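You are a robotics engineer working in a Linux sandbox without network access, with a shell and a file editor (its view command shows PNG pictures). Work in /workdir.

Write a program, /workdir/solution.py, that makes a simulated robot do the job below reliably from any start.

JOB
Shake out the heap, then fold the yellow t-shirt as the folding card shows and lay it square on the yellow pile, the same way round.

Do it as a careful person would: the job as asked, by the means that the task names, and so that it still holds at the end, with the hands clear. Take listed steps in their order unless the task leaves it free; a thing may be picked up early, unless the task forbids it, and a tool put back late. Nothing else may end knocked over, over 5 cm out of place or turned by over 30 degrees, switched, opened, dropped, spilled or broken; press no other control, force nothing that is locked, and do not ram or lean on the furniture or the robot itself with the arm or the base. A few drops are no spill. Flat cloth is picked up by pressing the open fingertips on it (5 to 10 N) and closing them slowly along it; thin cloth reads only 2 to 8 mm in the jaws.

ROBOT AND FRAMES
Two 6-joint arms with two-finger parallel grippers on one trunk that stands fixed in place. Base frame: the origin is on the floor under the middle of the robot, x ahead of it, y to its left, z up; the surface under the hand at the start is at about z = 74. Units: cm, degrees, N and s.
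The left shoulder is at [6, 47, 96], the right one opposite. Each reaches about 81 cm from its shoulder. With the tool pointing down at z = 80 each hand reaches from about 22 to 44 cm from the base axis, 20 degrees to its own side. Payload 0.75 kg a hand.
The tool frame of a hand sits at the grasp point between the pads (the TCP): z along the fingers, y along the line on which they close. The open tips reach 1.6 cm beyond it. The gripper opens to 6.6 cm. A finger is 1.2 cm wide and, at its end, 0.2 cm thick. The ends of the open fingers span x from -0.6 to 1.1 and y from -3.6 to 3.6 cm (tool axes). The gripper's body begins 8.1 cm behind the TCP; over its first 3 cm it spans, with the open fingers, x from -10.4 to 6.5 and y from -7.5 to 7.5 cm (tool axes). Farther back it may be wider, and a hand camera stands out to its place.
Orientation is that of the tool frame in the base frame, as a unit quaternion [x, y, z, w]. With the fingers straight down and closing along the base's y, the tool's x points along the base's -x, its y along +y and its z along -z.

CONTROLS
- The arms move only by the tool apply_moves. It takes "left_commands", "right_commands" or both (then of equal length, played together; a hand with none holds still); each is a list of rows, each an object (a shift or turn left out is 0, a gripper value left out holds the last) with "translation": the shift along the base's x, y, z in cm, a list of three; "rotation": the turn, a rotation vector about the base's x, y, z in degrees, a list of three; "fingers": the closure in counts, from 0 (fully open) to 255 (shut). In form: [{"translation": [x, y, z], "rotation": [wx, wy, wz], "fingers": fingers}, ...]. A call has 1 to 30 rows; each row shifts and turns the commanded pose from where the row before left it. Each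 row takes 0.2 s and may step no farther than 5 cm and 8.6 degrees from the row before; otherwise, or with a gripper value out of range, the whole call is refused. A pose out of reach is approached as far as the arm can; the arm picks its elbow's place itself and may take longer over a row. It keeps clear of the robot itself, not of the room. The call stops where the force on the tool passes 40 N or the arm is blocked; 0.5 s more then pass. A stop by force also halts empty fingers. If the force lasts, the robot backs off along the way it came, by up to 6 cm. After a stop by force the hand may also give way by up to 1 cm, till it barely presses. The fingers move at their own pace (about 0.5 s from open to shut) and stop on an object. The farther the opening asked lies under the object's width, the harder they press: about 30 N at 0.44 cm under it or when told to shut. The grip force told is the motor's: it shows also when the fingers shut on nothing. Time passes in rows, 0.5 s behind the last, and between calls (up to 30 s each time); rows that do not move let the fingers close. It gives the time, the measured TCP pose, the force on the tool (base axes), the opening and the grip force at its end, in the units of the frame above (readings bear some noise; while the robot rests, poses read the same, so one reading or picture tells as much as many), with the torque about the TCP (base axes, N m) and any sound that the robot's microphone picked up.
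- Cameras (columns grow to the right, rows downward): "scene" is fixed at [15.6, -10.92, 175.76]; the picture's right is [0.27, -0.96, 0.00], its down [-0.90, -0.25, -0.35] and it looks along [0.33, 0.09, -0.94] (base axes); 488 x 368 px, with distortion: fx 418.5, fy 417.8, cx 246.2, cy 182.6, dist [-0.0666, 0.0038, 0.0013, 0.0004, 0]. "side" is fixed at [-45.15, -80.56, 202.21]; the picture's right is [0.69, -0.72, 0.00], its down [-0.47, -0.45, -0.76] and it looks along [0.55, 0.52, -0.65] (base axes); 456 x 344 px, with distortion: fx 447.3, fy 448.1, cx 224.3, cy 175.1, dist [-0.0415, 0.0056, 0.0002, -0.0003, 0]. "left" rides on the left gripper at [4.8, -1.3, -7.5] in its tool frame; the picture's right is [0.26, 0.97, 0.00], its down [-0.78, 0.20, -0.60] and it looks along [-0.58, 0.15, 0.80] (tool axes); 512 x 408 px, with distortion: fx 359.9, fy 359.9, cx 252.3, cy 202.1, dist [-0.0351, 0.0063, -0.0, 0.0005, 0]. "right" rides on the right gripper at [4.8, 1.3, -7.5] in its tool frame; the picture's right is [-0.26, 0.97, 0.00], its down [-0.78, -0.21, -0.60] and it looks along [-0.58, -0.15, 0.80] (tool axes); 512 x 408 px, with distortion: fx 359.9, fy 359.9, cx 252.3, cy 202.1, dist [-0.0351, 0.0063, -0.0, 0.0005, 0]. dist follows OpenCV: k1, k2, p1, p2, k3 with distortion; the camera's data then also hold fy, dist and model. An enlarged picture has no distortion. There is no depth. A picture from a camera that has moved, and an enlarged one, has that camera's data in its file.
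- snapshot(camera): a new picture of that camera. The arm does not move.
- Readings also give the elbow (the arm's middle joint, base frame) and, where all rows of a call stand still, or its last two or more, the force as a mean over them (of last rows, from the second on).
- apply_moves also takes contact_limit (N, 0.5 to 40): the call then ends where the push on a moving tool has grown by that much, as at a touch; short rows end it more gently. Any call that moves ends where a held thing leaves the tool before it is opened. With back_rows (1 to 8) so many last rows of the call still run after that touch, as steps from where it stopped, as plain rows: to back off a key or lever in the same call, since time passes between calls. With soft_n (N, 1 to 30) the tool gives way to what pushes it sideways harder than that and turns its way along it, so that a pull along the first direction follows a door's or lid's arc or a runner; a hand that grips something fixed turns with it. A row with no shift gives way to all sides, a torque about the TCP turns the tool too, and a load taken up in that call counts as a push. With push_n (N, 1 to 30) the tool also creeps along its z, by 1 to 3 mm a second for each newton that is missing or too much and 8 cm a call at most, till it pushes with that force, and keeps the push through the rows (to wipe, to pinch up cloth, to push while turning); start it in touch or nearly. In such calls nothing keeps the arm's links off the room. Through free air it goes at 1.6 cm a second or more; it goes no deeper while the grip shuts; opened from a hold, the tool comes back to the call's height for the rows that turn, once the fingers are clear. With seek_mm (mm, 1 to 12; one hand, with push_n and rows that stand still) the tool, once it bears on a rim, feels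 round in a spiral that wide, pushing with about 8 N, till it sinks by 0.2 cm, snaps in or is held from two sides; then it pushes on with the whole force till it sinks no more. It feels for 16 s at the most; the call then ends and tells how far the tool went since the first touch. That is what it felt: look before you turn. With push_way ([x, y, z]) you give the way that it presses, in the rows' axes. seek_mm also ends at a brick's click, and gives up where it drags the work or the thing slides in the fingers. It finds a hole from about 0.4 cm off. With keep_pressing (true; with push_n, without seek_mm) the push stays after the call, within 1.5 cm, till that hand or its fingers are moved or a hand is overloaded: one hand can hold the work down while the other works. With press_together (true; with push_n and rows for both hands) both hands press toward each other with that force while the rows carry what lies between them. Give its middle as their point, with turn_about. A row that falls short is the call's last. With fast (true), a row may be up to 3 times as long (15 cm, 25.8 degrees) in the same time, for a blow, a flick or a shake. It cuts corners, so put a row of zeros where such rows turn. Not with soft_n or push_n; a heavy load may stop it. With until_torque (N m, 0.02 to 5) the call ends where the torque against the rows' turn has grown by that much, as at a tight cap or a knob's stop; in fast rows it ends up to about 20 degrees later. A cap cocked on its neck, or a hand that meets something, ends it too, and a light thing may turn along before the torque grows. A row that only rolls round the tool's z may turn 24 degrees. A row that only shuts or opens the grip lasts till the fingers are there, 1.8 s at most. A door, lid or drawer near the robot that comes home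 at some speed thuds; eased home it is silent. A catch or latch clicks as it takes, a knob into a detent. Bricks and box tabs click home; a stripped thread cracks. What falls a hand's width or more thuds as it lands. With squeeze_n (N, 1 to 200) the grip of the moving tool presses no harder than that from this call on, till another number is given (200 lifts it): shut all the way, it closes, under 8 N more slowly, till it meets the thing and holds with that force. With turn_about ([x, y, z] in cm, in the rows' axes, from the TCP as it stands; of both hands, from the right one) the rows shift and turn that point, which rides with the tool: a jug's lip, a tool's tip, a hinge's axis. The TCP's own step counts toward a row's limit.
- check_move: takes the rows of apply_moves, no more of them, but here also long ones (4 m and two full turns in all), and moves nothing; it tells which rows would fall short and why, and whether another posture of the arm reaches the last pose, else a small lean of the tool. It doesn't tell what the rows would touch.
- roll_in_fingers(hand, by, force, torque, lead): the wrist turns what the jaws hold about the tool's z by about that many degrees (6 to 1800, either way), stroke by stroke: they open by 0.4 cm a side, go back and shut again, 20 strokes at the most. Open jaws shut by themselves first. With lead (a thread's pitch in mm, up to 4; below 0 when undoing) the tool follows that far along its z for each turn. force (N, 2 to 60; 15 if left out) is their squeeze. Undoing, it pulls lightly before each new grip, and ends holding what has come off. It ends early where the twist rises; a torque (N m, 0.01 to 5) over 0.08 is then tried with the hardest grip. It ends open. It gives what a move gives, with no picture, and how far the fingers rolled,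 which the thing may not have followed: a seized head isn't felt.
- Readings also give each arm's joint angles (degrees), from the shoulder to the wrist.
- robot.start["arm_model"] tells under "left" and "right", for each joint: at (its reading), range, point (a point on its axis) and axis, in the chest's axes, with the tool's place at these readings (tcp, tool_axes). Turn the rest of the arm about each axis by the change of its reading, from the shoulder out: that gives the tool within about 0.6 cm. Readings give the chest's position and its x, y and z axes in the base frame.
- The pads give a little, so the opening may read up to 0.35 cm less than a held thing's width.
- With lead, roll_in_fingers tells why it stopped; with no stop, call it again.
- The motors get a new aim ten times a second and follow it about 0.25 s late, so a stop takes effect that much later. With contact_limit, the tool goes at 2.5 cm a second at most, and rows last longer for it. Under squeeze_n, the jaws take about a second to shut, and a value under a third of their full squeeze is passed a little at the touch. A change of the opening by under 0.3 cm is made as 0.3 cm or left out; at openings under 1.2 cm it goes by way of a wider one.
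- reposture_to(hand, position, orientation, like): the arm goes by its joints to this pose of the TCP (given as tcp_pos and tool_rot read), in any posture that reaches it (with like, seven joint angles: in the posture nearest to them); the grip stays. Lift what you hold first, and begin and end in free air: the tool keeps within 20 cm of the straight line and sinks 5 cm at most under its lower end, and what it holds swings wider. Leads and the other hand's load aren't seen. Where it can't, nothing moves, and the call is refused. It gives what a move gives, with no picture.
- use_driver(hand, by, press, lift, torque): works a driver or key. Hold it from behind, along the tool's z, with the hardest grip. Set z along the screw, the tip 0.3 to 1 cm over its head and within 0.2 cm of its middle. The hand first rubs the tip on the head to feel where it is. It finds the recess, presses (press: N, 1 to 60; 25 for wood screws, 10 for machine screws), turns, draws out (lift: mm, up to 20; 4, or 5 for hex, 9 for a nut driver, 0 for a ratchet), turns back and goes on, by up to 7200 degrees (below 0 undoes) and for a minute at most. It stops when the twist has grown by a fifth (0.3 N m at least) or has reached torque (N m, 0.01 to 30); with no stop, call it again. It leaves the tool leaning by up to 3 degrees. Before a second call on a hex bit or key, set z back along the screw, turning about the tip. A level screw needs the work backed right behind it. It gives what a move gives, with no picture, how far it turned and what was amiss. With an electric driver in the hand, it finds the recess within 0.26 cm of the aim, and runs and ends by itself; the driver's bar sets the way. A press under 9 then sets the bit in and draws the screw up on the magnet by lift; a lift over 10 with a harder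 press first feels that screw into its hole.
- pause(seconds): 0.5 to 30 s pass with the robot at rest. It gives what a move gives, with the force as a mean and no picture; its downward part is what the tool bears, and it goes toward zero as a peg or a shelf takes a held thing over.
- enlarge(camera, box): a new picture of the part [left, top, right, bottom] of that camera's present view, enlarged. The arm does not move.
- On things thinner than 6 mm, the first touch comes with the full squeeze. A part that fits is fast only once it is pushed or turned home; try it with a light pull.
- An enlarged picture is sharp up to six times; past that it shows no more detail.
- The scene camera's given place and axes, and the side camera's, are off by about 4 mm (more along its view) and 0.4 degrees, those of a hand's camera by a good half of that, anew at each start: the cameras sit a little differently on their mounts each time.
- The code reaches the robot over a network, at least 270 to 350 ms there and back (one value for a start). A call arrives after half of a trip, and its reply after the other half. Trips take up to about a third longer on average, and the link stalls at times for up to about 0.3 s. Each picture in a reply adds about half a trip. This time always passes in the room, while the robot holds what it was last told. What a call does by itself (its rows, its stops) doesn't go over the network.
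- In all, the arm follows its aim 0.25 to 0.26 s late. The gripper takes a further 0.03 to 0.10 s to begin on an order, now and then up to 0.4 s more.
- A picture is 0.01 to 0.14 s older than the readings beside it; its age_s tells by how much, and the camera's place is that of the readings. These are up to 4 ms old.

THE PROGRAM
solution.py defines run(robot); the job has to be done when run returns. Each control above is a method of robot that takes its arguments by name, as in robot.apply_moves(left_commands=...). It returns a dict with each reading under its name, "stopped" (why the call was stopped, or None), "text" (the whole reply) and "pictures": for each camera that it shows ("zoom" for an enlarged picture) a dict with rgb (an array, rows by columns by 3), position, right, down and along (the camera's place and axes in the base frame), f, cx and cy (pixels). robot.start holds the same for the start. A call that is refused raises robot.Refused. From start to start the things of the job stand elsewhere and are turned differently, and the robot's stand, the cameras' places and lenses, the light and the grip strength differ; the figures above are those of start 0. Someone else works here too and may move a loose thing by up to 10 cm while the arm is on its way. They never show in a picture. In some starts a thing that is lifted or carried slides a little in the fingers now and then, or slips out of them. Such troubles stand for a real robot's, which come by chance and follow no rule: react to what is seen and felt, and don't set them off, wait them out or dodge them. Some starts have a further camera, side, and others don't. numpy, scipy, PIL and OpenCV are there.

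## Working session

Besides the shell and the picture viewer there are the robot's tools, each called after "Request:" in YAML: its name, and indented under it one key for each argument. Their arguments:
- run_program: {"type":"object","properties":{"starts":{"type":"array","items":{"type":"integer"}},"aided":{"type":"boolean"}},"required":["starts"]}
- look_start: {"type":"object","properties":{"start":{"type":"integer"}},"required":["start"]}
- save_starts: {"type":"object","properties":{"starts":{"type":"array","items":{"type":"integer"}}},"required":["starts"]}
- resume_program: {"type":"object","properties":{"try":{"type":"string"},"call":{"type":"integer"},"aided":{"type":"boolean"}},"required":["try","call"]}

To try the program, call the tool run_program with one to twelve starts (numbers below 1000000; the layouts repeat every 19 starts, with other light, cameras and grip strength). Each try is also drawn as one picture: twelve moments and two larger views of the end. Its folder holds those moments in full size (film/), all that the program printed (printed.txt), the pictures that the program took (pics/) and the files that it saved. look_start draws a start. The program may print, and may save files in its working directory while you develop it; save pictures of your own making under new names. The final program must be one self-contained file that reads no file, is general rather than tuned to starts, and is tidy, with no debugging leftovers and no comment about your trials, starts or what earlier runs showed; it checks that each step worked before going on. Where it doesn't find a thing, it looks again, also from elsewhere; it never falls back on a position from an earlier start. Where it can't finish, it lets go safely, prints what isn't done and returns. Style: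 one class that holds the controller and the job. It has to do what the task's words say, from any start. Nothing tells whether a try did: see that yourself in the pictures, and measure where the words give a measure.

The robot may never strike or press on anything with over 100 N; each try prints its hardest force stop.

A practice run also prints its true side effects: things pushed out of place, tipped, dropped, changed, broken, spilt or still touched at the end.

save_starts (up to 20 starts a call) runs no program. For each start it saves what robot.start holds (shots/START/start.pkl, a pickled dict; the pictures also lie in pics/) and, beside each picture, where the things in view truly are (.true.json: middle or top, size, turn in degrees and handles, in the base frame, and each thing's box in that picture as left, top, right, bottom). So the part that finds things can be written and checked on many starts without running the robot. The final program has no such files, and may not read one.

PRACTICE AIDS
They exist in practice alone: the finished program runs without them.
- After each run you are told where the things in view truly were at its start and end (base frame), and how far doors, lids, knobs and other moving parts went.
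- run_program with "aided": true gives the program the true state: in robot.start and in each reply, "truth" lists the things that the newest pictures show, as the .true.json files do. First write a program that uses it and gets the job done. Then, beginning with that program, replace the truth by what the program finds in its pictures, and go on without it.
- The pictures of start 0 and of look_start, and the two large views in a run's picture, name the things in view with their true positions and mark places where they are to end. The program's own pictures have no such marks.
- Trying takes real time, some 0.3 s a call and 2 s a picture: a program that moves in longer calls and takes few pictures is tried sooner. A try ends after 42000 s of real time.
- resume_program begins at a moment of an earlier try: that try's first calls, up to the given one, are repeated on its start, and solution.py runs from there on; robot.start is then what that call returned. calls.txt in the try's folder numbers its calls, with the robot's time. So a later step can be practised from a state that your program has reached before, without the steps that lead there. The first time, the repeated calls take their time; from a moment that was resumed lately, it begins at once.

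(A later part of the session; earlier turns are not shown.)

```bash
cd /workdir; sed -n 1,300p src/b_job.py
```

```text
class ShirtFolder:
    """The controller and the job."""

    def __init__(self, robot):
        self.robot, self.state = robot, robot.start
        self.scene = robot.start['pictures']['scene']
        self.errors = np.zeros(len(ERROR_SIZES))
        self.aim, self.sent, self.held = {}, {}, set()
        self.view = self.shirt = self.rim = self.free = self.edge = self.right_limit = None
        self.frame = self.pile = None
        self.pile_top, self.pile_was = PILE_TOP, []
        for hand in HANDS:
            self.resync(hand)

    # ------------------------------------------------------------ moving

    def call(self, control, **arguments):
        reply = getattr(self.robot, control)(**arguments)
        if 'left_tcp_pos' in reply:
            self.state = reply
        return reply

    def reading(self, hand):
        rotation = Rotation.from_quat(self.state[hand + '_tool_rot'])
        direction = rotation.apply(UP)
        tip, lean = self.state[hand + '_tcp_pos'] + FINGERTIP * direction, lean_of(direction)
        twist = bearing((swing(lean).inv() * rotation).apply([-1, 0, 0]))
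        return np.r_[tip, lean, outward(hand, tip) + wrap(twist - outward(hand, tip))]

    def width(self, hand):
        return self.state[hand + '_gripper_width']

    def error(self, hand, pose):
        """What a pose that the motors read lacks, to be the pose that the scene camera sees."""
        direction = swing(pose[3:5]).apply(-UP)
        shift, turn = error_terms(hand, pose[:3], direction, self.scene['position'])
        turned = Rotation.from_rotvec(turn @ self.errors).apply(direction)
        return np.r_[shift @ self.errors, 0, lean_of(turned) - pose[3:5], 0]

    def where(self, hand):
        return self.reading(hand) + self.error(hand, self.reading(hand))

    def for_motors(self, hand, pose):
        return within_reach(hand, pose - self.error(hand, within_reach(hand, pose)))

    def resync(self, hand):
        self.sent[hand], self.aim[hand] = self.reading(hand), self.where(hand)

    def lag(self, hand):
        """How far the soft arm trails its command."""
        return np.r_[np.clip(self.sent[hand] - self.reading(hand), -2.2, 2.2)[:3], 0, 0, 0]

    def gap(self):
        return norm((self.where('left') - self.where('right'))[:3])

    def raised(self, hands, height):
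        return {hand: self.aim[hand] + height * RISE for hand in hands}

    def carrying(self, hand, point, lean=(0, 0), twist=None):
        """A pose at point, twisted as asked or as now, as far as that is easy on the wrist."""
        twist = self.aim[hand][5] if twist is None else twist
        return np.r_[point, lean, np.clip(twist, outward(hand, point) - 150, outward(hand, point) + 150)]

    def rows(self, leg, hands, speed):
        """Rows for one leg: it may name poses for hands, an opening and a least number of rows."""
        routes = {hand: np.vstack([self.aim[hand], leg.get(hand, self.aim[hand])]) for hand in hands}
        count = max(len(route) + int(norm(np.diff(route * (3, 3, 3, 1, 1, 1), axis=0)).sum() / 6)
                    for route in routes.values())
        paths = {hand: np.array([self.sent[hand]] + [self.for_motors(hand, pose) if hand in leg else self.sent[hand]
                                                     for pose in resampled(route, np.linspace(0, 1, count)[1:])])
                 for hand, route in routes.items()}
        steps = np.diff(list(paths.values()), axis=1)
        turns = (norm(steps[..., 3:5]) + abs(steps[..., 5])) / (21 if speed > PLAIN_SPEED else 7.5)
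        effort = np.r_[0, np.cumsum(np.maximum(norm(steps[..., :3]) / speed, turns).max(0) + 1e-6)]
        marks = np.linspace(0, effort[-1], 1 + max(int(np.ceil(effort[-1])), leg.get('rows', 1)))
        rows = {}
        for hand in hands:
            poses = resampled(paths[hand], marks, effort)
            turned = Rotation.concatenate([orientation(pose) for pose in poses])
            shifts = np.diff(poses[:, :3] - FINGERTIP * turned.apply(UP), axis=0)
            rotations = (turned[1:] * turned[:-1].inv()).as_rotvec(degrees=True)
            rows[hand] = [{'translation': shift.tolist(), 'rotation': rotation.tolist()}
                          for shift, rotation in zip(shifts, rotations)]
            if 'opening' in leg:
                opening = leg['opening'][hand] if isinstance(leg['opening'], dict) else leg['opening']
                rows[hand][0]['fingers'] = round(255 * (1 - opening / FULL_OPENING))
            self.aim[hand], self.sent[hand] = routes[hand][-1], poses[-1]
        return rows

    def move(self, *legs, speed=PLAIN_SPEED, leeway=4.5, **options):
        """Play legs one after another; speed is in cm a row. Raises if stopped or if a grip is lost."""
        hands = [hand for hand in HANDS if any(hand in leg for leg in legs)]
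        parts = [self.rows(leg, hands, leg.get('speed', speed)) for leg in legs]
        rows = {hand + '_commands': [row for part in parts for row in part[hand]] for hand in hands}
        if max(leg.get('speed', speed) for leg in legs) > PLAIN_SPEED:
            options['fast'] = True
        for first in range(0, len(rows[hands[0] + '_commands']), 30):
            self.call('apply_moves', **{name: some[first:first + 30] for name, some in rows.items()}, **options)
            if self.state['stopped']:
                break
        astray = [hand for hand in hands if norm((self.sent[hand] - self.reading(hand))[:3]) > leeway]
        for hand in hands if self.state['stopped'] else astray:
            self.resync(hand)
        emptied = {hand for hand in self.held if self.width(hand) < 0.02}
        self.held -= emptied
        expect(not emptied, 'the shirt slipped from the fingers')
        expect(not self.state['stopped'], f"a move was stopped ({self.state['stopped']})")
        expect(not astray, 'a hand did not get where it was sent')

    def follow(self, stages, **options):
        """Take both hands through a list of poses for the two."""
        self.move({hand: [poses[hand] for poses in stages] for hand in HANDS}, **options)

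    def park(self, *hands):
        hands = hands or HANDS
        self.move({hand: self.aim[hand] + max(88 - self.aim[hand][2], 0) * RISE for hand in hands},
                  {hand: np.r_[PARKED[hand], 0, 0, outward(hand, PARKED[hand])] for hand in hands}, speed=12, leeway=15)
        for hand in hands:
            if norm(self.lag(hand)) > 1.3:
                self.resync(hand)

    def press(self, force, down, *legs):
        """Press the fingertips down from the given poses, and keep them pressed through the legs."""
        self.move(down, {'rows': 4}, *legs, push_n=force, push_way=[0, 0, -1], squeeze_n=60)
        for hand in down:
            self.sent[hand][2] = self.aim[hand][2] = self.reading(hand)[2] - 0.6

    def let_go(self, *hands):
        """Open the hands, draw them back along their fingers and take them out of the view."""
        self.held -= set(hands)
        back = {hand: self.aim[hand] + np.r_[swing(self.aim[hand][3:5]).apply(5.5 * UP), 0, 0, 0] for hand in hands}
        self.move({'opening': 3.2, 'rows': 2}, back, {hand: pose + 4 * RISE for hand, pose in back.items()}, speed=3)
        self.park(*hands)

    def smooth_and_let_go(self, *hands):
        """Open the fingers along the table, which undoes their pinch, and take the hands away."""
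        self.held -= set(hands)
        self.press(3, {hand: self.aim[hand] + self.lag(hand) - 0.5 * RISE for hand in hands}, {'opening': 4.5})
        self.let_go(*hands)

    def shake(self, *hands):
        down, up = self.raised(hands, -12), self.raised(hands, 0)
        self.move(down, {}, up, {}, down, {}, up, {}, speed=14)

    # ------------------------------------------------------------ looking

    def snapshot(self, camera):
        return self.call('snapshot', camera=camera)['pictures'][camera]

    def look(self):
        """Find the pile, the shirt, and the part of the shirt's rim that shows against the table."""
        self.scene = self.snapshot('scene')
        self.view = view = top_view(self.scene)
        if 'left' not in self.held:
            pile = find_folded(top_view(self.scene, self.pile_top), self.pile)
            self.pile = self.pile if pile is None else pile
        cloth = cloth_in(view) & (GRID[..., 0] > ROBOT_FRONT)
        dark = view.green < 0.6 * ndimage.maximum_filter(view.green, 5 * PIXELS)
        hidden = grow(shrink(~cloth & (dark | ~view.wood), 0.4), 1.2)
        for z in (TABLE, self.pile_top) if self.pile is not None else ():
            camera = np.array(self.scene['position'])
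            spots = camera[:2] + (GRID - camera[:2]) * (camera[2] - z) / (camera[2] - TABLE)
            cover = (abs(local(spots, self.pile)) < FOLDED_HALF + 0.8).all(-1)
            cloth, hidden = cloth & ~cover, hidden | grow(cover, 0.6)
        self.shirt = grow(largest(shrink(cloth, 0.6)), 1.0) & cloth
        self.rim = GRID[border(self.shirt) & ~hidden]

    def find_shirt(self):
        for _ in range(3):
            self.look()
            if self.shirt.sum() > 100 * PIXELS ** 2:
                return
        raise RuntimeError('the shirt is not to be seen')

    def survey(self):
        """Find the pile and the free part of the table, and learn where the hands truly are."""
        self.park()
        self.find_shirt()
        if self.pile is None:
            raise RuntimeError('the yellow pile is not to be seen')
        self.edge, turn = find_front_edge(self.view)
        if abs(turn) > 15:
            raise RuntimeError('the table does not lie in reach of both hands')
        self.free = self.view.wood | self.view.yellow | self.view.purple
        self.right_limit = self.find_right_limit()
        self.calibrate()
        if not sample(self.view.seen, [(self.edge + 8, self.right_limit - 4), (50, self.right_limit - 4)]).all():
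            for y in (-25, -40, -55):
                self.move({'right': np.r_[24, y, 102, -15, 0, 0], 'opening': 0}, {}, speed=10)
                self.free |= self.view_from_hand('right').wood & ~shrink(self.view.seen, 1)
            self.right_limit = self.find_right_limit()
            self.park('right')

    def view_from_hand(self, hand):
        picture, pose = dict(self.snapshot(hand)), self.reading(hand)
        error = self.error(hand, pose)
        turn = orientation(pose + error) * orientation(pose).inv()
        picture['position'] = pose[:3] + error[:3] + turn.apply(picture['position'] - pose[:3])
        for axis in ('right', 'down', 'along'):
            picture[axis] = turn.apply(picture[axis])
        return top_view(picture)

    def obstacles(self):
        return GRID[grow(shrink(~self.free, 1.0), 1.0) & (GRID[..., 0] > self.edge + 4)]

    def find_right_limit(self):
        x, y = self.obstacles().T
        return y[(x < 54) & (y < min(-10, GRID[self.shirt][:, 1].min() - 2))].max(initial=-65)

    def far_limit(self, right, left):
        """Where the free table ends, ahead of the robot, between two values of y."""
        x, y = self.obstacles().T
        return x[(x > 52) & (y > right) & (y < left)].min(initial=90)

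    def pile_side(self):
        return self.pile[1] - half_spans(self.pile)[1] - 0.7

    def showing_poses(self, hand):
        """Varied poses in which the scene camera sees the fingertips from the side, over the table."""
        random, camera = np.random.default_rng(0), np.array(self.scene['position'])
        side = 1 if hand == 'left' else -1
        low, high = np.array([33, -15, 88]), np.array([min(52, self.far_limit(-20, 30) - 12), 32, 92])
        backdrop = shrink(ndimage.binary_fill_holes(self.free) & (GRID[..., 0] > self.edge), 3)
        for _ in range(6000):
            tip = random.uniform(low, high) * (1, side, 1)
            lean = random.uniform(15, 55) * heading(random.uniform(0, 360))
            pose = np.r_[tip, lean, outward(hand, tip) + random.uniform(-50, 50)]
            sight = orientation(pose).inv().apply(unit(camera - tip))
            if (abs(sight[1]) > 0.7 and -0.6 < sight[0] < 0.2 and arm_can(hand, tip, lean[None])[0]
                    and sample(backdrop, camera + (tip - camera) * (camera[2] - TABLE) / (camera[2] - tip[2])) > 0.5):
                yield pose

    def calibrate(self):
        """Fit the arms' errors to where the scene camera sees the fingertips."""
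        terms, measured = [], []
        for hand in HANDS:
            wanted = len(measured) + 2 * 11
            for pose in islice(self.showing_poses(hand), 25):
                self.move({hand: pose, 'opening': 0}, {}, speed=10)
                tip, rotation = self.reading(hand)[:3], orientation(self.reading(hand))
                pixels = project(self.scene, tip + 6 * np.array([(1, 0, 0), (-1, 0, 0), (0, 1, 0), (0, -1, 0)]))
                box = np.clip([pixels.min(0), pixels.max(0)], 0, self.scene['rgb'].shape[1::-1]).astype(int)
                picture = self.call('enlarge', camera='scene', box=box.ravel().tolist())['pictures']['zoom']
                seen = find_fingertips(picture, tip, rotation)
                if seen is not None:
                    terms.extend(error_terms(hand, tip, rotation.apply(UP), self.scene['position'])[0])
                    measured.extend(seen - tip[:2])
                if len(measured) == wanted:
                    break
            self.park(hand)
        if measured:
            self.errors = fit_errors(terms, measured)
        for hand in HANDS:
            self.aim[hand] = self.sent[hand] + self.error(hand, self.sent[hand])

    # ------------------------------------------------------------ gripping cloth

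    def grip(self, hand, cost, pose, opening, sweep=(0, 0)):
        return SimpleNamespace(cost=cost, pose=pose, bulk=bulk(hand, pose), opening=opening, sweep=np.r_[sweep, 0, 0, 0, 0])

    def corner_grips(self, hand, corner, deeper=0.0, opening=3.5):
        """Pinches near a corner, with both fingertips level on the cloth."""
        depth, leans = depth_in(self.shirt) - deeper, np.arange(-10, 47, 2.0)
        spots = GRID[(norm(GRID - corner) < 5.5 + 2 * deeper) & (depth >= 1.2) & (GRID[..., 0] > self.edge + 1.2)][::2]
        error = self.error(hand, within_reach(hand, np.r_[corner, TABLE, 0, 0, 0]))[:3]
        for turn in np.arange(-96, 101, 8.0):
            twist = outward(hand, corner) + turn
            jaw = heading(twist + 90) * opening / 2
            fit = spots[np.minimum(sample(depth, spots + jaw), sample(depth, spots - jaw)) >= 0.6]
            tips = np.column_stack([fit, np.full(len(fit), TABLE)])
            cost = norm(fit - corner)[:, None] + 0.02 * abs(leans) + 0.003 * abs(turn)
            cost[~arm_can(hand, tips[:, None] - error, leans[:, None] * heading(twist), 58.2)] = np.inf
            if np.isfinite(cost).any():
                spot, lean = np.unravel_index(cost.argmin(), cost.shape)
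                pose = np.r_[tips[spot], leans[lean] * heading(twist), twist]
                if off_deck(pose) > 1:
                    yield self.grip(hand, cost.min(), pose, opening)

    def edge_grips(self, hand, spot, outer, opening, tilt, leeway=(-30, 30), most_turn=115, sweeps=True):
        """Pinches in which one finger stays on a spot, while the other comes from the bearing outer.

        That one is lower by tilt, runs along the table and sweeps the cloth's edge up against the first.
        """
        tip, leans = at(spot, TABLE), np.arange(-26, 47, 2.0)
        true_tip = tip - self.error(hand, within_reach(hand, np.r_[tip, 0, 0, 0]))[:3]
        for turn in np.arange(-most_turn, most_turn + 1, 3.0):
            twist = outward(hand, spot) + turn
            askew = wrap(twist + 90 - outer, 180)
            way = heading(outer + askew)
            vectors = leans[:, None] * heading(twist) - tilt * way
            cost = (leans / 30) ** 2 + 0.001 * abs(turn) + (askew / 25) ** 2
            possible = np.flatnonzero(arm_can(hand, true_tip, vectors, 58.2) & (leeway[0] <= askew <= leeway[1])
                                      & arm_can(hand, true_tip + at(way * opening / 2, 0), vectors, 58.4))
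            for index in possible[cost[possible].argsort()][::3]:
                pose = np.r_[tip, vectors[index], twist]
                if min(off_deck(pose), off_deck(pose + np.r_[way * opening / 2, 0, 0, 0, 0])) > 1:
                    yield self.grip(hand, cost[index], pose, opening, way * sweeps)
```

```bash
cd /workdir; sed -n 300,580p src/b_job.py
```

```text
    def nearest_grips(self, hand, corner, deeper=0.0):
        """Pinches at a corner, or else as near to it as the hand can get."""
        rim = GRID[border(self.shirt)][::15]
        for point in [corner, *rim[norm(rim - corner).argsort()]]:
            grips = list(self.corner_grips(hand, point, deeper))
            if self.choose({hand: grips}):
                return grips
        return []

    def choose(self, options):
        """The best of the hands' grips that keep the arms apart, or None."""
        holding = [bulk(hand, self.aim[hand]) for hand in self.held]
        for grips in sorted(product(*options.values()), key=lambda some: sum(grip.cost for grip in some)):
            arms = holding + [grip.bulk for grip in grips]
            if len(arms) < 2 or clearance(*arms) > 0.5:
                return dict(zip(options, grips))
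        return None

    def pinch(self, grips, force, thickness):
        """Press the open fingertips on the cloth and close them along it."""
        def above(height):
            return {hand: grip.pose + grip.opening / 2 * grip.sweep + height * RISE for hand, grip in grips.items()}

        def stroke(share):
            return {'opening': {hand: max(grip.opening * (1 - share), 1.3) * (share < 1) for hand, grip in grips.items()},
                    **{hand: down[hand] - (min(share + 0.2, 1) * grip.opening / 2 + 0.08 * force) * grip.sweep
                       - self.SINK * share * grip.opening * RISE for hand, grip in grips.items()}}

        self.move({**above(12), 'opening': {hand: grip.opening for hand, grip in grips.items()}, 'speed': 12}, {},
                  {**above(1.8 + thickness), 'speed': 3.5})
        down = {hand: self.aim[hand] + self.lag(hand) - (1.2 + 0.7 * thickness) * RISE for hand in grips}
        sweeping = any(grip.sweep.any() for grip in grips.values())
        strokes = [{'rows': 3}, *map(stroke, (0.2, 0.45, 0.7, 1))] if sweeping else []
        self.press(force, down, *strokes, {'opening': 0})

    SINK = 0.11

    def take(self, options, force=7, thickness=0.3, least=0.15):
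        """Pinch the cloth till the fingers read the least width; after a miss, look again and reach further in."""
        for deeper in (0, 0.4, 0.8):
            grips = self.choose(options(deeper))
            expect(grips, 'a part of the shirt is out of reach')
            self.pinch(grips, force, thickness)
            if all(least * (1 - 0.6 * deeper) < self.width(hand) < 2.2 for hand in grips):
                self.held |= set(grips)
                return
            self.smooth_and_let_go(*grips)
            self.find_shirt()
        raise RuntimeError('the fingers did not catch the cloth')

    def take_corner(self, hand, find):
        """Take the corner that a function finds in the shirt's outline. Returns whether the hand got near it."""
        self.take(lambda deeper: {hand: self.nearest_grips(hand, find(self.shirt), deeper)}, force=6)
        return norm(self.aim[hand][:2] - find(self.shirt)) < 6

    # ------------------------------------------------------------ shaking out

    def shake_out(self):
        """Go from corner to corner until the hands hold one side of the shirt, and spread it out by that."""
        self.take_loose_corner()
        for _ in range(4):
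            self.hang_and_trail(65)
            self.take_corner('left', trailing_corner)
            self.hang_and_drape()
            sleeve = find_sleeve(self.shirt)
            if self.take_corner('right', free_corner) and sleeve and sleeve.side > 0 and abs(wrap(sleeve.collar + 48)) < 25:
                self.spread_out()
                return
            self.move({'left': self.carrying('left', at(self.aim['left'][:2] + (6, 0), TABLE + 2))})
            self.let_go('left')
        raise RuntimeError('the shirt did not come to lie open')

    def take_loose_corner(self):
        """Take a corner of the heap with the right hand; the left one fetches it if it is too far for that."""
        self.find_shirt()
        corner = loose_corner(self.shirt)
        left, right = (min((norm(grip.pose[:2] - corner) for grip in self.nearest_grips(hand, corner)), default=99)
                       for hand in HANDS)
        if right <= max(left, 3.3):
            self.take_corner('right', loose_corner)
            return
        self.take_corner('left', loose_corner)
        self.lay_aside()
        self.find_shirt()
        self.take_corner('right', lambda shirt: furthest(GRID[shirt], (0, 1)))

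    def lay_aside(self):
        """Lay what is held on the free part of the table, with the held part to the left, and let go."""
        hands, x = sorted(self.held), max(38, self.edge + 12)
        places = {'left': -6, 'right': -24} if len(hands) == 2 else {hands[0]: -14}

        def over(z, onward=0):
            return {hand: self.carrying(hand, (x, places[hand] + onward, z)) for hand in hands}

        self.move({**self.raised(hands, 8), 'speed': 4}, over(115, 19), over(115), over(94),
                  {**over(TABLE + 2, min(self.pile_side() - 5, 3) - max(places.values())), 'speed': 4}, speed=7)
        self.let_go(*hands)

    def hang_and_trail(self, length):
        """Shake the shirt by one corner, then trail it over the table so that its lowest corner lies free.

        length is how far it hangs down at most; if it turns out to be much shorter, it is trailed once more.
        """
        x, first = max(40, self.edge + 14), min(self.pile_side() - 4, 10)
        last = max(first - length + 15, self.right_limit + 3)
        self.move({**self.raised(['right'], 8), 'speed': 4}, {'right': self.carrying('right', (41, -15, TABLE + length + 3))},
                  speed=10)
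        self.shake('right')
        self.move({'right': self.carrying('right', (x, first, TABLE + length - 7)), 'speed': 7}, {},
                  {'right': self.carrying('right', (x, first, TABLE + length - 14))},
                  {'right': self.carrying('right', (x, last, TABLE + length - first + last))})
        self.find_shirt()
        corner = trailing_corner(self.shirt)
        if norm(corner - SHOULDER['left'][:2]) > 68 and length > 45:
            self.hang_and_trail(max(length - max(first - 6 - corner[1], 8), 38))

    def hang_and_drape(self):
        """Shake the shirt by two opposite corners and drape it so that a third lies free."""
        gap = np.clip(self.gap() + 6, 30, 49.5)
        y = min(self.pile_side() - 3, max(8, self.right_limit + 55))

        def both(x, z, slack=0):
            return {'left': self.carrying('left', (x, y, z)), 'right': self.carrying('right', (x, y - gap + slack, z))}

        start = min(max(62, self.edge + 36), self.far_limit(y - gap + 10, y + 5) - 4)
        self.move({**self.raised(['left'], 6), 'speed': 3}, both(44, 100), both(46, 124), speed=8)
        self.shake(*HANDS)
        self.move(both(start, 109), both(self.edge + 6, 90), both(self.edge + 5.5, TABLE + 3, 2))
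        self.let_go('right')
        self.find_shirt()

    def stretched(self, left, right, gap):
        """Poses at two points, with the right one shifted along y so that they are gap apart."""
        left, right = within_reach('left', np.r_[left, 0, 0, 0])[:3], np.array(right, float)
        right[1] = left[1] - np.sqrt(max(gap ** 2 - (right - left)[0] ** 2 - (right - left)[2] ** 2, 400))
        return {'left': self.carrying('left', left), 'right': self.carrying('right', right)}

    def choose_frame(self):
        """Decide where the flat shirt is to lie: between the things on the table, with its collar to the right.

        Returns the y along which the left hand carries the hem, and the x up to which the table is free there.
        """
        hem = max(min(self.right_limit + 53, self.pile_side() - 4), self.right_limit + 49, min(self.pile_side() - 6, 6))
        far = self.far_limit(hem - 16, hem + 2)
        self.frame = np.array([max(self.edge + 12.3, np.clip(far - 22, 35.5, 38.5)), hem + HEM_CORNER[1], -90.0])
        return hem - 2, far

    def spread_out(self):
        """Shake the shirt by a sleeve and a hem corner, and unroll it on the table toward the robot."""
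        (y, far), way = self.choose_frame(), heading(175)
        ends = place([(-12.5, -33), (-22, 0)], self.frame)

        def stage(rest, lift=0, back=0):
            hanging = np.maximum(rest + (ends - ends[1]) @ way, 0)[:, None]
            left, right = np.hstack([ends - way * (hanging + 6 * min(rest / 22, 1) - back), TABLE + 1.7 + hanging + lift])
            left[0] = min(left[0], 61, far - 3)
            return self.stretched(left, right + max(ROBOT_FRONT + 1.5 - right[0], 0) * np.array([1, 0, 1.5]), 32)

        high = stage(49, 13, 24)
        high['left'] = self.carrying('left', high['left'][:3], twist=high['left'][5] - 110)
        self.move({**self.raised(HANDS, 5), 'speed': 3}, high, speed=7)
        self.shake(*HANDS)
        self.move(stage(49, 5), {'rows': 2}, speed=4)
        self.follow([stage(rest) for rest in np.linspace(49, 0, 25)], speed=4)
        self.let_go(*HANDS)
        self.find_shirt()

    # ------------------------------------------------------------ measuring the shirt in its frame

    def own_cloth(self):
        return local(GRID[self.shirt], self.frame)

    def far_corners(self):
        """The far corner of the hem and the tip of the far sleeve."""
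        own = self.own_cloth()
        expect(own[:, 1].min() < -20, 'the shirt does not lie open')
        return furthest(own[own[:, 1] < -15], (1, -1)), furthest(own, (1, 0.1))

    def side_at(self, side, low, high):
        """Where the cloth ends on one side of the middle line, between two places along it."""
        own = self.own_cloth()
        return side * np.median([(side * own[abs(own[:, 1] - v) < 0.3, 0]).max(initial=0)
                                 for v in np.linspace(low, high, 9)])

    def middle_at(self, low, high):
        return (self.side_at(1, low, high) + self.side_at(-1, low, high)) / 2

    def end_at(self, end, u):
        """Where the cloth ends toward its collar (1) or its hem (-1), so far beside the middle line."""
        own = self.own_cloth()
        return end * (end * own[abs(own[:, 0] - u) < 0.5, 1]).max(initial=0)

    def ends(self):
        places = np.linspace(-7, 7, 15)
        return np.median([self.end_at(-1, u) for u in places]), np.percentile([self.end_at(1, u) for u in places], 85)

    def side_line(self, side):
        """How far from the middle line a folded side runs at the hem and at the sleeve, and how ragged it is."""
        u, v = local(self.rim, self.frame).T
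        beside = (side * u > 6) & (v > -31) & (v < 6)
        expect(np.ptp(np.r_[v[beside], -12]) > 10, 'a side of the shirt is not to be seen')
        slope, at_sleeve = siegelslopes(side * u[beside], v[beside])
        ragged = np.percentile(abs(side * u[beside] - at_sleeve - slope * v[beside]), 95)
        return np.array([at_sleeve - 33 * slope, at_sleeve]), ragged

    # ------------------------------------------------------------ folding

    def print_shows(self):
        return (self.view.purple & shrink(self.shirt, 2)).sum() > 0.6 * PIXELS ** 2

    def lay_face_down(self):
        """Turn the shirt over until it lies flat and face down. Its near side folds in as it comes down."""
        face_up = self.print_shows()
        for _ in range(self.FLIPS + face_up):
            self.turn_over()
            face_up = not face_up or self.print_shows()
            if self.lies_ready() and not face_up:
                return
        raise RuntimeError('the shirt did not come to lie flat')

    def far_side_spots(self):
        """Points of the rim beside the far corner of the hem, and on the far shoulder."""
        (corner, tip), own = self.far_corners(), local(GRID[border(self.shirt)], self.frame)
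        ring = own[abs(norm(own - corner) - 1.6) < 0.2]
        sleeve = self.rim[norm(local(self.rim, self.frame) - tip) < 19]
        expect(len(ring) and len(sleeve) > 50 and self.shirt.sum() > 750 * PIXELS ** 2, 'the shirt does not lie open')
        frame, misfit = register(sleeve, traced(OUTLINE), np.r_[place(tip - SLEEVE_TIP, self.frame), self.frame[2]])
        shoulder = self.rim[norm(self.rim - place(MID_SHOULDER, frame)).argmin()]
        hem = place(furthest(ring, (-1, -1)), self.frame)
        expect(norm(tip - SLEEVE_TIP) < 14 and abs(frame[2] - self.frame[2]) < 30 and np.median(misfit) < 1.2
               and 39 < norm(hem - shoulder) < 50, 'the shirt does not lie open')
        return np.array([hem, shoulder])

    def far_side_grips(self, deeper):
        spots = self.far_side_spots()
        along = unit(spots[0] - spots[1])
        ways = unit(normals(self.shirt, spots) + (along, -along))
        return {hand: self.edge_grips(hand, spot - (inside + deeper) * way, bearing(way), inside + 1.55 + deeper, 5)
                for hand, spot, way, inside in zip(HANDS, spots, ways, (2.4, 2.0))}

    FLIPS, SPARE, OUT = 4, 7, 2.3

    def turn_over(self):
        """Lift the far side by its hem and its shoulder, shake the shirt and trail it, taut, toward the robot.

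        The side by which it is held, with its sleeve, is folded in at the end.
        """
        self.take(self.far_side_grips)
        (y, far), gap = self.choose_frame(), np.clip(41.6, self.gap() - 0.3, self.gap() + 4)
        side, lengths = self.frame[0] + HEM_CORNER[0] + self.OUT, HEM_CORNER[0] + np.array([15.2, 11.7])
        spare = np.clip(min(67, far - 2) - side, 0, self.SPARE)

        def stage(share, over=0):
            heights = lengths + share * (3.5 - lengths)
            x = side + spare * (1 - share) - trailing(lengths, heights) + (0, 1.2 * min(over, 9))
            return self.stretched(*np.column_stack([x, (y, y), TABLE + 1.7 + heights + over]), gap)

        self.move({**self.raised(HANDS, 5), 'speed': 3}, self.stretched((50, y, 129), (50, 0, 125.5), gap), speed=7)
        self.shake(*HANDS)
        self.move(stage(0, 13), {'rows': 2}, speed=6)
        self.follow([stage(0, 9)] + [stage(share) for share in np.linspace(0, 1, 16) ** 1.6], speed=4)
        self.find_shirt()
        self.fit_frame(2)
        inward = np.clip((-3.1, -6.8) - local([self.aim[hand] for hand in HANDS], self.frame)[:, 0], -2.5, 14)
        ends = self.stretched(*(at(self.aim[hand][:2] + (x, 0), TABLE + 1.7) for hand, x in zip(HANDS, inward)), gap)
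        self.move({hand: arc(self.aim[hand], ends[hand], 1.8) for hand in HANDS}, speed=3)
        self.note('down')
        self.smooth_and_let_go(*HANDS)
        self.find_shirt()

    def fit_frame(self, beyond):
        """Fit the frame to the outline beyond a line along the shirt. Returns whether that is a flat shirt's."""
        frame = self.frame
        for _ in range(2):
            u, v = local(self.rim, frame).T
            expect((u > beyond).sum() > 100, 'the shirt does not lie open')
            frame, _ = register(self.rim[(u > beyond) & ((u < 15) | (v < -10))], traced(OUTLINE), frame)
        own = local(self.rim, frame)
        misfit = cKDTree(traced(OUTLINE)).query(own[own[:, 0] > beyond])[0]
        corners = sample(depth_in(self.shirt), place([HEM_CORNER, SLEEVE_TIP], frame))
```

```bash
cd /workdir; sed -n 580,843p src/b_job.py
```

```text
        corners = sample(depth_in(self.shirt), place([HEM_CORNER, SLEEVE_TIP], frame))
        self.misfit = np.r_[np.percentile(misfit, [50, 80, 92, 100]), corners], frame
        if np.median(misfit) > 0.8 or abs(frame[2] - self.frame[2]) > 10:
            return False
        self.frame = frame
        return np.percentile(misfit, 92) < self.MISFIT and corners.min() > -2.2

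    def lies_ready(self):
        """Whether the shirt lies flat and with its near side in."""
        if not self.fit_frame(-6):
            return False
        line, ragged = self.side_line(-1)
        return (abs(line - FOLDED_HALF[0]) < (2.3, 1.7)).all() and ragged < 1.5

    MISFIT = 1.45

    def far_corner_grips(self, deeper):
        """Pinches that close across the shirt, at the far corner of the hem and at the tip of the far sleeve."""
        corner, tip = self.far_corners()
        side = self.side_at(1, corner[1] + 1, corner[1] + 2)
        spot = side - 2.4 - deeper, self.end_at(-1, side - 1.5) + 1.8 + deeper / 2
        grips = {hand: [grip for grip in self.corner_grips(hand, place(point, self.frame), deeper / 2)
                        if abs(wrap(grip.pose[5] - self.frame[2], 180)) < 36] for hand, point in zip(HANDS, (corner, tip))}
        if not deeper:
            grips['left'] = list(self.edge_grips('left', place(spot, self.frame), self.frame[2] + 90, 3.9, 4)) or grips['left']
        return grips

    def folded_over(self, hand, line, slack, z, lean):
        """A hand's pose mirrored in a line along the shirt, and leaning further as the cloth turns over."""
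        pose, across = self.aim[hand], axes(self.frame[2])[0]
        u, v = local(self.where(hand), self.frame)
        return self.carrying(hand, at(place((2 * line - u + slack, v), self.frame), TABLE + z),
                             pose[3:5] + (lean - 2 * pose[3:5] @ across) * across,
                             pose[5] - 2 * wrap(pose[5] - self.frame[2], 180))

    def fold_far_side(self):
        """Fold the far side and its sleeve in; the hands stop short and go the rest by what the camera sees."""
        lines = np.clip(2 * FOLDED_HALF[0] - self.side_line(-1)[0], 8.5, 12)
        self.take(self.far_corner_grips)
        self.move({'left': arc(self.aim['left'], self.folded_over('left', lines[0], 1.8, 2.5, 25), 4),
                   'right': arc(self.aim['right'], self.folded_over('right', lines[1], 3.5, 4.5, 41), 7)}, speed=3)
        self.find_shirt()
        further = np.clip((2.2, 2.7) * (self.side_line(1)[0] - lines), -1, (4.5, 7))[:, None] * axes(self.frame[2])[0]
        self.move({hand: self.aim[hand] - np.r_[shift, 0, 0, 0, 0] for hand, shift in zip(HANDS, further)}, speed=2)
        self.let_go(*HANDS)
        self.find_shirt()
        line, ragged = self.side_line(1)
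        expect(abs(line - lines).max() < 2 and ragged < 1.5, 'the far side did not fold along its line')

    HEMBITE = 2.6, 4.2

    def hem_grips(self, deeper):
        """Pinches that sweep up all layers of the hem, near the strip's two sides."""
        places = [self.side_at(side, -33, -28) - 2.1 * side for side in (1, -1)]
        return {hand: self.edge_grips(hand, place((u, self.end_at(-1, u) + self.HEMBITE[0] + deeper), self.frame),
                                      self.frame[2] + 180, self.HEMBITE[1] + deeper, 7, (-20, 60)) for hand, u in zip(HANDS, places)}

    def fold_hem(self):
        """Draw the strip by its hem to where both hands reach its collar, and fold the hem up to that."""
        self.take(self.hem_grips, force=8, thickness=0.8, least=0.27)
        rim = self.rim[local(self.rim, self.frame)[:, 1] > -4]
        collar_end = local(rim, self.frame), normals(self.shirt, rim) @ axes(self.frame[2]).T
        middle, hem_middle = self.middle_at(-2, 7), self.middle_at(-33, -28)
        shoulders = (self.end_at(1, middle - 8.6) + self.end_at(1, middle + 8.6)) / 2
        places = {hand: local(self.aim[hand], self.frame)[0] for hand in HANDS}
        needed = (max(39.3, self.edge + 11.3), -11.5) - place((middle, shoulders), self.frame)
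        height = self.draw_strip(needed)
        self.frame = match(self.view, *collar_end, self.frame + np.r_[needed, 0])

        def carried(hand, short, z, turned):
            point, twist = place((places[hand] - hem_middle + middle, shoulders - self.SHORT - self.HEMBITE[0] + 2.6 - short), self.frame), self.aim[hand][5]
            return self.carrying(hand, at(point, TABLE + z), (0, -10) if hand == 'left' else (5, 30),
                                 twist - 2 * turned * wrap(twist + 90 - self.frame[2], 180))

        path = resampled([(20, min(height, 19), 0.4), (14, 17, 0.5), (8, 13, 0.7), (3, 8, 0.9), (0, 4, 1)], np.linspace(0, 1, 9))
        self.follow([kept_apart({hand: carried(hand, *stage) for hand in HANDS}) for stage in path], speed=3)
        self.let_go(*HANDS)
        self.find_shirt()
        fold, collar = self.ends()
        width = self.side_at(1, fold + 3, collar - 4) - self.side_at(-1, fold + 3, collar - 4)
        expect(abs(np.array([width, collar - fold]) - (20.2, 25.7)).max() < 2.3, 'the hem did not fold to the right size')

    def draw_strip(self, needed):
        """Raise the hem and carry it along so that the collar end slides as needed. Returns the hem's height."""
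        out = 1.4 * needed[0]
        x, y = self.aim['right'][:2] + (out, 0) - SHOULDER['right'][:2]
        along = min(np.sqrt(74.5 ** 2 - x ** 2) - y, needed[1] - 3)
        height = np.clip(14 + (needed[1] - along - 3) / 0.85, 14, 23)
        self.follow([{hand: self.aim[hand] + np.r_[share * np.array([out, along, height]), 0, 0, 0] for hand in HANDS}
                     for share in ((0.5, 0.2, 0.4), (1, 1, 1))], speed=3)
        self.find_shirt()
        return height

    # ------------------------------------------------------------ stacking

    def pusher(self, way, length, turn, overhang):
        """The hand and the poses that push the pile by a side, or None.

        overhang is how far the fingers' face may lean over the pile.
        """
        side = round(wrap(way - self.pile[2]) / 90) % 2
        lever = -130 * np.radians(turn) / length
        if abs(lever) > FOLDED_HALF[side] - 4.5:
            return None
        spots = []
        for share, gap in ((0, 2.4), (0, 0.6), (0.33, 0.6), (0.67, 0.6), (1, 0.6), (1, 3)):
            middle, now = after_push(self.pile, way, share * length, share * turn)[:2], way + share * turn
            spots.append(np.r_[middle - (FOLDED_HALF[1 - side] + gap) * heading(now) + lever * heading(now + 90), now])
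        if spots[0][0] < ROBOT_FRONT + 3 or heading(way)[0] < -0.7 and spots[0][0] + 4 > self.far_limit(spots[0][1] - 5, spots[0][1] + 5):
            return None
        for tilt in range(-12, overhang + 1, 4):
            for hand, (facing, lean) in product(HANDS, ((180, tilt), (0, 30 - tilt))):
                turns = [wrap(now + facing - outward(hand, (x, y))) for x, y, now in spots]
                poses = [np.r_[x, y, TABLE + 1.1, lean * heading(now + facing), outward(hand, (x, y)) + turned]
                         for (x, y, now), turned in zip(spots, turns)]
                if max(np.abs(turns)) < 160 and all(arm_can(hand, pose[:3], pose[None, 3:5], 58.0)[0] and off_deck(pose) > 0.5
                                                    for pose in poses):
                    return hand, poses
        return None

    def slide_pile(self, shortfall, enough, overhang=24, keep_left_of=-np.inf):
        """Push the pile until the shortfall of its frame is small enough. Returns whether it is."""
        for _ in range(6):
            if shortfall(self.pile) <= enough:
                return True
            options = []
            for push in product(self.pile[2] + np.arange(0, 360, 90), np.arange(2, 26, 1.5), np.arange(-36, 37, 4)):
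                end = after_push(self.pile, *push)
                low = end[:2] - half_spans(end)
                if low[0] > max(self.edge - 2.5, 24.6) and low[1] > keep_left_of and shortfall(end) < shortfall(self.pile) - 0.5:
                    options.append((shortfall(end) + 0.04 * push[1] + 0.06 * abs(push[2]), push))
            plans = ((push, self.pusher(*push, overhang)) for _, push in sorted(options))
            push, plan = next((item for item in plans if item[1]), (None, None))
            if plan is None:
                break
            hand, poses = plan
            self.pile_was.append(self.pile)
            self.move({hand: poses[0] + 14 * RISE, 'opening': FULL_OPENING, 'speed': 10}, {}, {hand: poses[0] + RISE})
            sag = self.lag(hand) * RISE
            self.move({hand: poses[0] + sag}, {hand: [pose + sag for pose in poses[1:-1]], 'speed': 1.3},
                      {hand: poses[-1] + sag})
            self.park(hand)
            self.pile = after_push(self.pile, *push)
            self.look()
        return shortfall(self.pile) <= enough

    def make_room(self):
        """Push the pile aside if it lies where the hem is to be folded."""
        self.slide_pile(lambda pile: max(13.5 - pile[1] + half_spans(pile)[1], 0), 1.5)

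    def fetch_pile(self):
        """Push the pile to where the right hand, too, can lay its corner of the shirt on it."""
        def shortfall(pile):
            beyond = norm(place((-9.2, 6.7), pile) - SHOULDER['right'][:2]) - 72.5
            return max(beyond, 0) + 0.1 * max(abs(wrap(pile[2] - 8)) - 11, 0)

        self.slide_pile(shortfall, 1.2, keep_left_of=GRID[self.shirt][:, 1].max() + 0.7)
        expect(shortfall(self.pile) < 4, 'the pile is out of reach of the right hand')

    def collar_grips(self, deeper):
        """Pinches that sweep up all layers of the packet at the two corners beside the collar."""
        fold, collar = self.ends()
        middle = self.middle_at(fold + 3, collar - 6)
        shoulders = (self.end_at(1, middle - 8) + self.end_at(1, middle + 8)) / 2
        grips = {}
        for hand, side, outer, tilt in zip(HANDS, (-1, 1), (-38, 45), (11, 8)):
            u = self.side_at(side, collar - 9, collar - 3) - 3.25 * side
            sweep = partial(self.edge_grips, hand, place((u, shoulders - self.BITE - deeper), self.frame), self.frame[2] + outer, 6.4)
            grips[hand] = list(sweep(tilt, (-12, 12), 66)) or sweep(tilt / 2, (-24, 24), 80)
        return grips

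    def take_collar_end(self):
        """Take the packet by its collar end. Returns what it is like."""
        self.take(self.collar_grips, force=10, thickness=2, least=0.45)
        fold, collar = self.ends()
        near, far = (self.side_at(side, collar - 9, collar - 3) for side in (-1, 1))
        frame = np.r_[place((self.middle_at(fold + 3, collar - 6), fold), self.frame), self.frame[2]]
        held = {hand: np.r_[self.where(hand)[:3], self.aim[hand][3:]] for hand in HANDS}
        return SimpleNamespace(frame=frame, grips=held, length=collar - fold, half_width=(far - near) / 2,
                               hang=np.mean([local(grip, frame)[1] for grip in held.values()]))

    WIDER, LAND, ONWARD, SHORT, BITE = -0.8, -0.5, 0.0, 4.7, 4.8

    def holding(self, packet, frame, v, z, hung, pitch=0.0):
        """The hands' poses over a frame that lies on the packet's fold and faces as its collar first did.

        As the packet comes to hang, they draw its top edge straight; with pitch they tip that edge over.
        """
        poses, across, turned = {}, axes(frame[2])[0], frame[2] - packet.frame[2]
        for (hand, grip), inward in zip(packet.grips.items(), (1, -1)):
            lean = grip[3:5] @ axes(packet.frame[2]).T @ axes(frame[2])
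            ridge = heading(grip[5] + turned) * np.sign(inward * heading(grip[5] + turned) @ across)
            slant = abs(wrap(grip[5] + 90 - packet.frame[2], 180)) + lean @ ridge
            lying = np.r_[place((local(grip, packet.frame)[0], v), frame), z, lean, grip[5] + turned]
            tip = place((-inward * (packet.half_width + self.WIDER), v), frame)
            twist = max(frame[2] + 90 + inward * pitch, outward(hand, tip) - 165)
            poses[hand] = lying + hung * (np.r_[tip, z, inward * slant * across, twist] - lying)
        return kept_apart(poses)

    def levelled(self, poses):
        """Poses that make up for the arms' sag, but not for the pull of the cloth between the hands."""
        return {hand: pose + self.lag(hand) * (1, 0, 1, 0, 0, 0) for hand, pose in poses.items()}

    def stack(self):
        """Lift the packet by its collar end, swing it round, and lay it down backward on the pile."""
        packet = self.take_collar_end()
        hang, first = packet.hang, packet.frame
        last = np.r_[place((-0.25, self.LAND - packet.length / 2), self.pile), first[2] + wrap(self.pile[2] + 272 - first[2]) - 90]
        high, lifted = PILE_TOP + hang + 4, np.r_[place((0, hang / 2), first), first[2]]
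        rising = [(hang - 1, TABLE + 6, 0), (0.7 * hang, TABLE + 0.75 * hang, 0.15), (hang / 2, TABLE + hang + 2, 0.3),
                  (hang / 2, high, 0.3)]
        self.follow([self.holding(packet, first, *stage) for stage in rising]
                    + [self.holding(packet, lifted + share * (last - lifted), 0, high, 0.3 + 0.7 * share)
                       for share in np.linspace(0.1, 1, 10)], speed=3.5)
        self.note('hang')
        path = resampled([(0, hang + 1.5), (0.5, hang - 0.5), (0.5 * hang, 0.75 * hang), (0.8 * hang, 0.45 * hang),
                          (hang + self.ONWARD, 4)], np.linspace(0, 1, 9))
        laying = [self.holding(packet, last, -v, PILE_TOP + z, 1, pitch) for (v, z), pitch in zip(path, np.linspace(0, 50, 9))]
        self.follow([self.levelled(self.holding(packet, last, 0, high + 1, 1)), self.holding(packet, last, 0, high - 1.5, 1)],
                    speed=2)
        for stages in (laying[:1], laying[1:5], laying[5:]):
            self.follow([self.levelled(poses) for poses in stages], speed=3)
        self.note('laid')
        self.let_go(*HANDS)
        self.pile_top = PILE_TOP + 2.5

    def note(self, tag):
        pass

    def return_pile(self):
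        """Push the pile back the way it came. Returns whether it is in its place."""
        places = self.pile_was[::-1]
        for goal in places:
            if pile_distance(places[-1], self.pile) > 3.6:
                self.slide_pile(partial(pile_distance, goal), 2.2 if goal is places[-1] else 3.5, 0)
        self.pile_was = []
        return not places or pile_distance(places[-1], self.pile) < 4.5

    # ------------------------------------------------------------ the job

    def give_up_grip(self):
        """Lay down whatever is held, and take the hands away."""
        with suppress(RuntimeError):
            if self.held:
                self.lay_aside()
        self.let_go(*HANDS)

    def run(self):
        self.survey()
        for _ in range(4):
            try:
                self.shake_out()
                self.lay_face_down()
                self.fold_far_side()
                self.make_room()
                self.fold_hem()
                self.fetch_pile()
                self.stack()
                self.return_pile()
                return
            except RuntimeError as trouble:
                print(f'Starting again: {trouble}.')
                self.give_up_grip()
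                self.return_pile()
```

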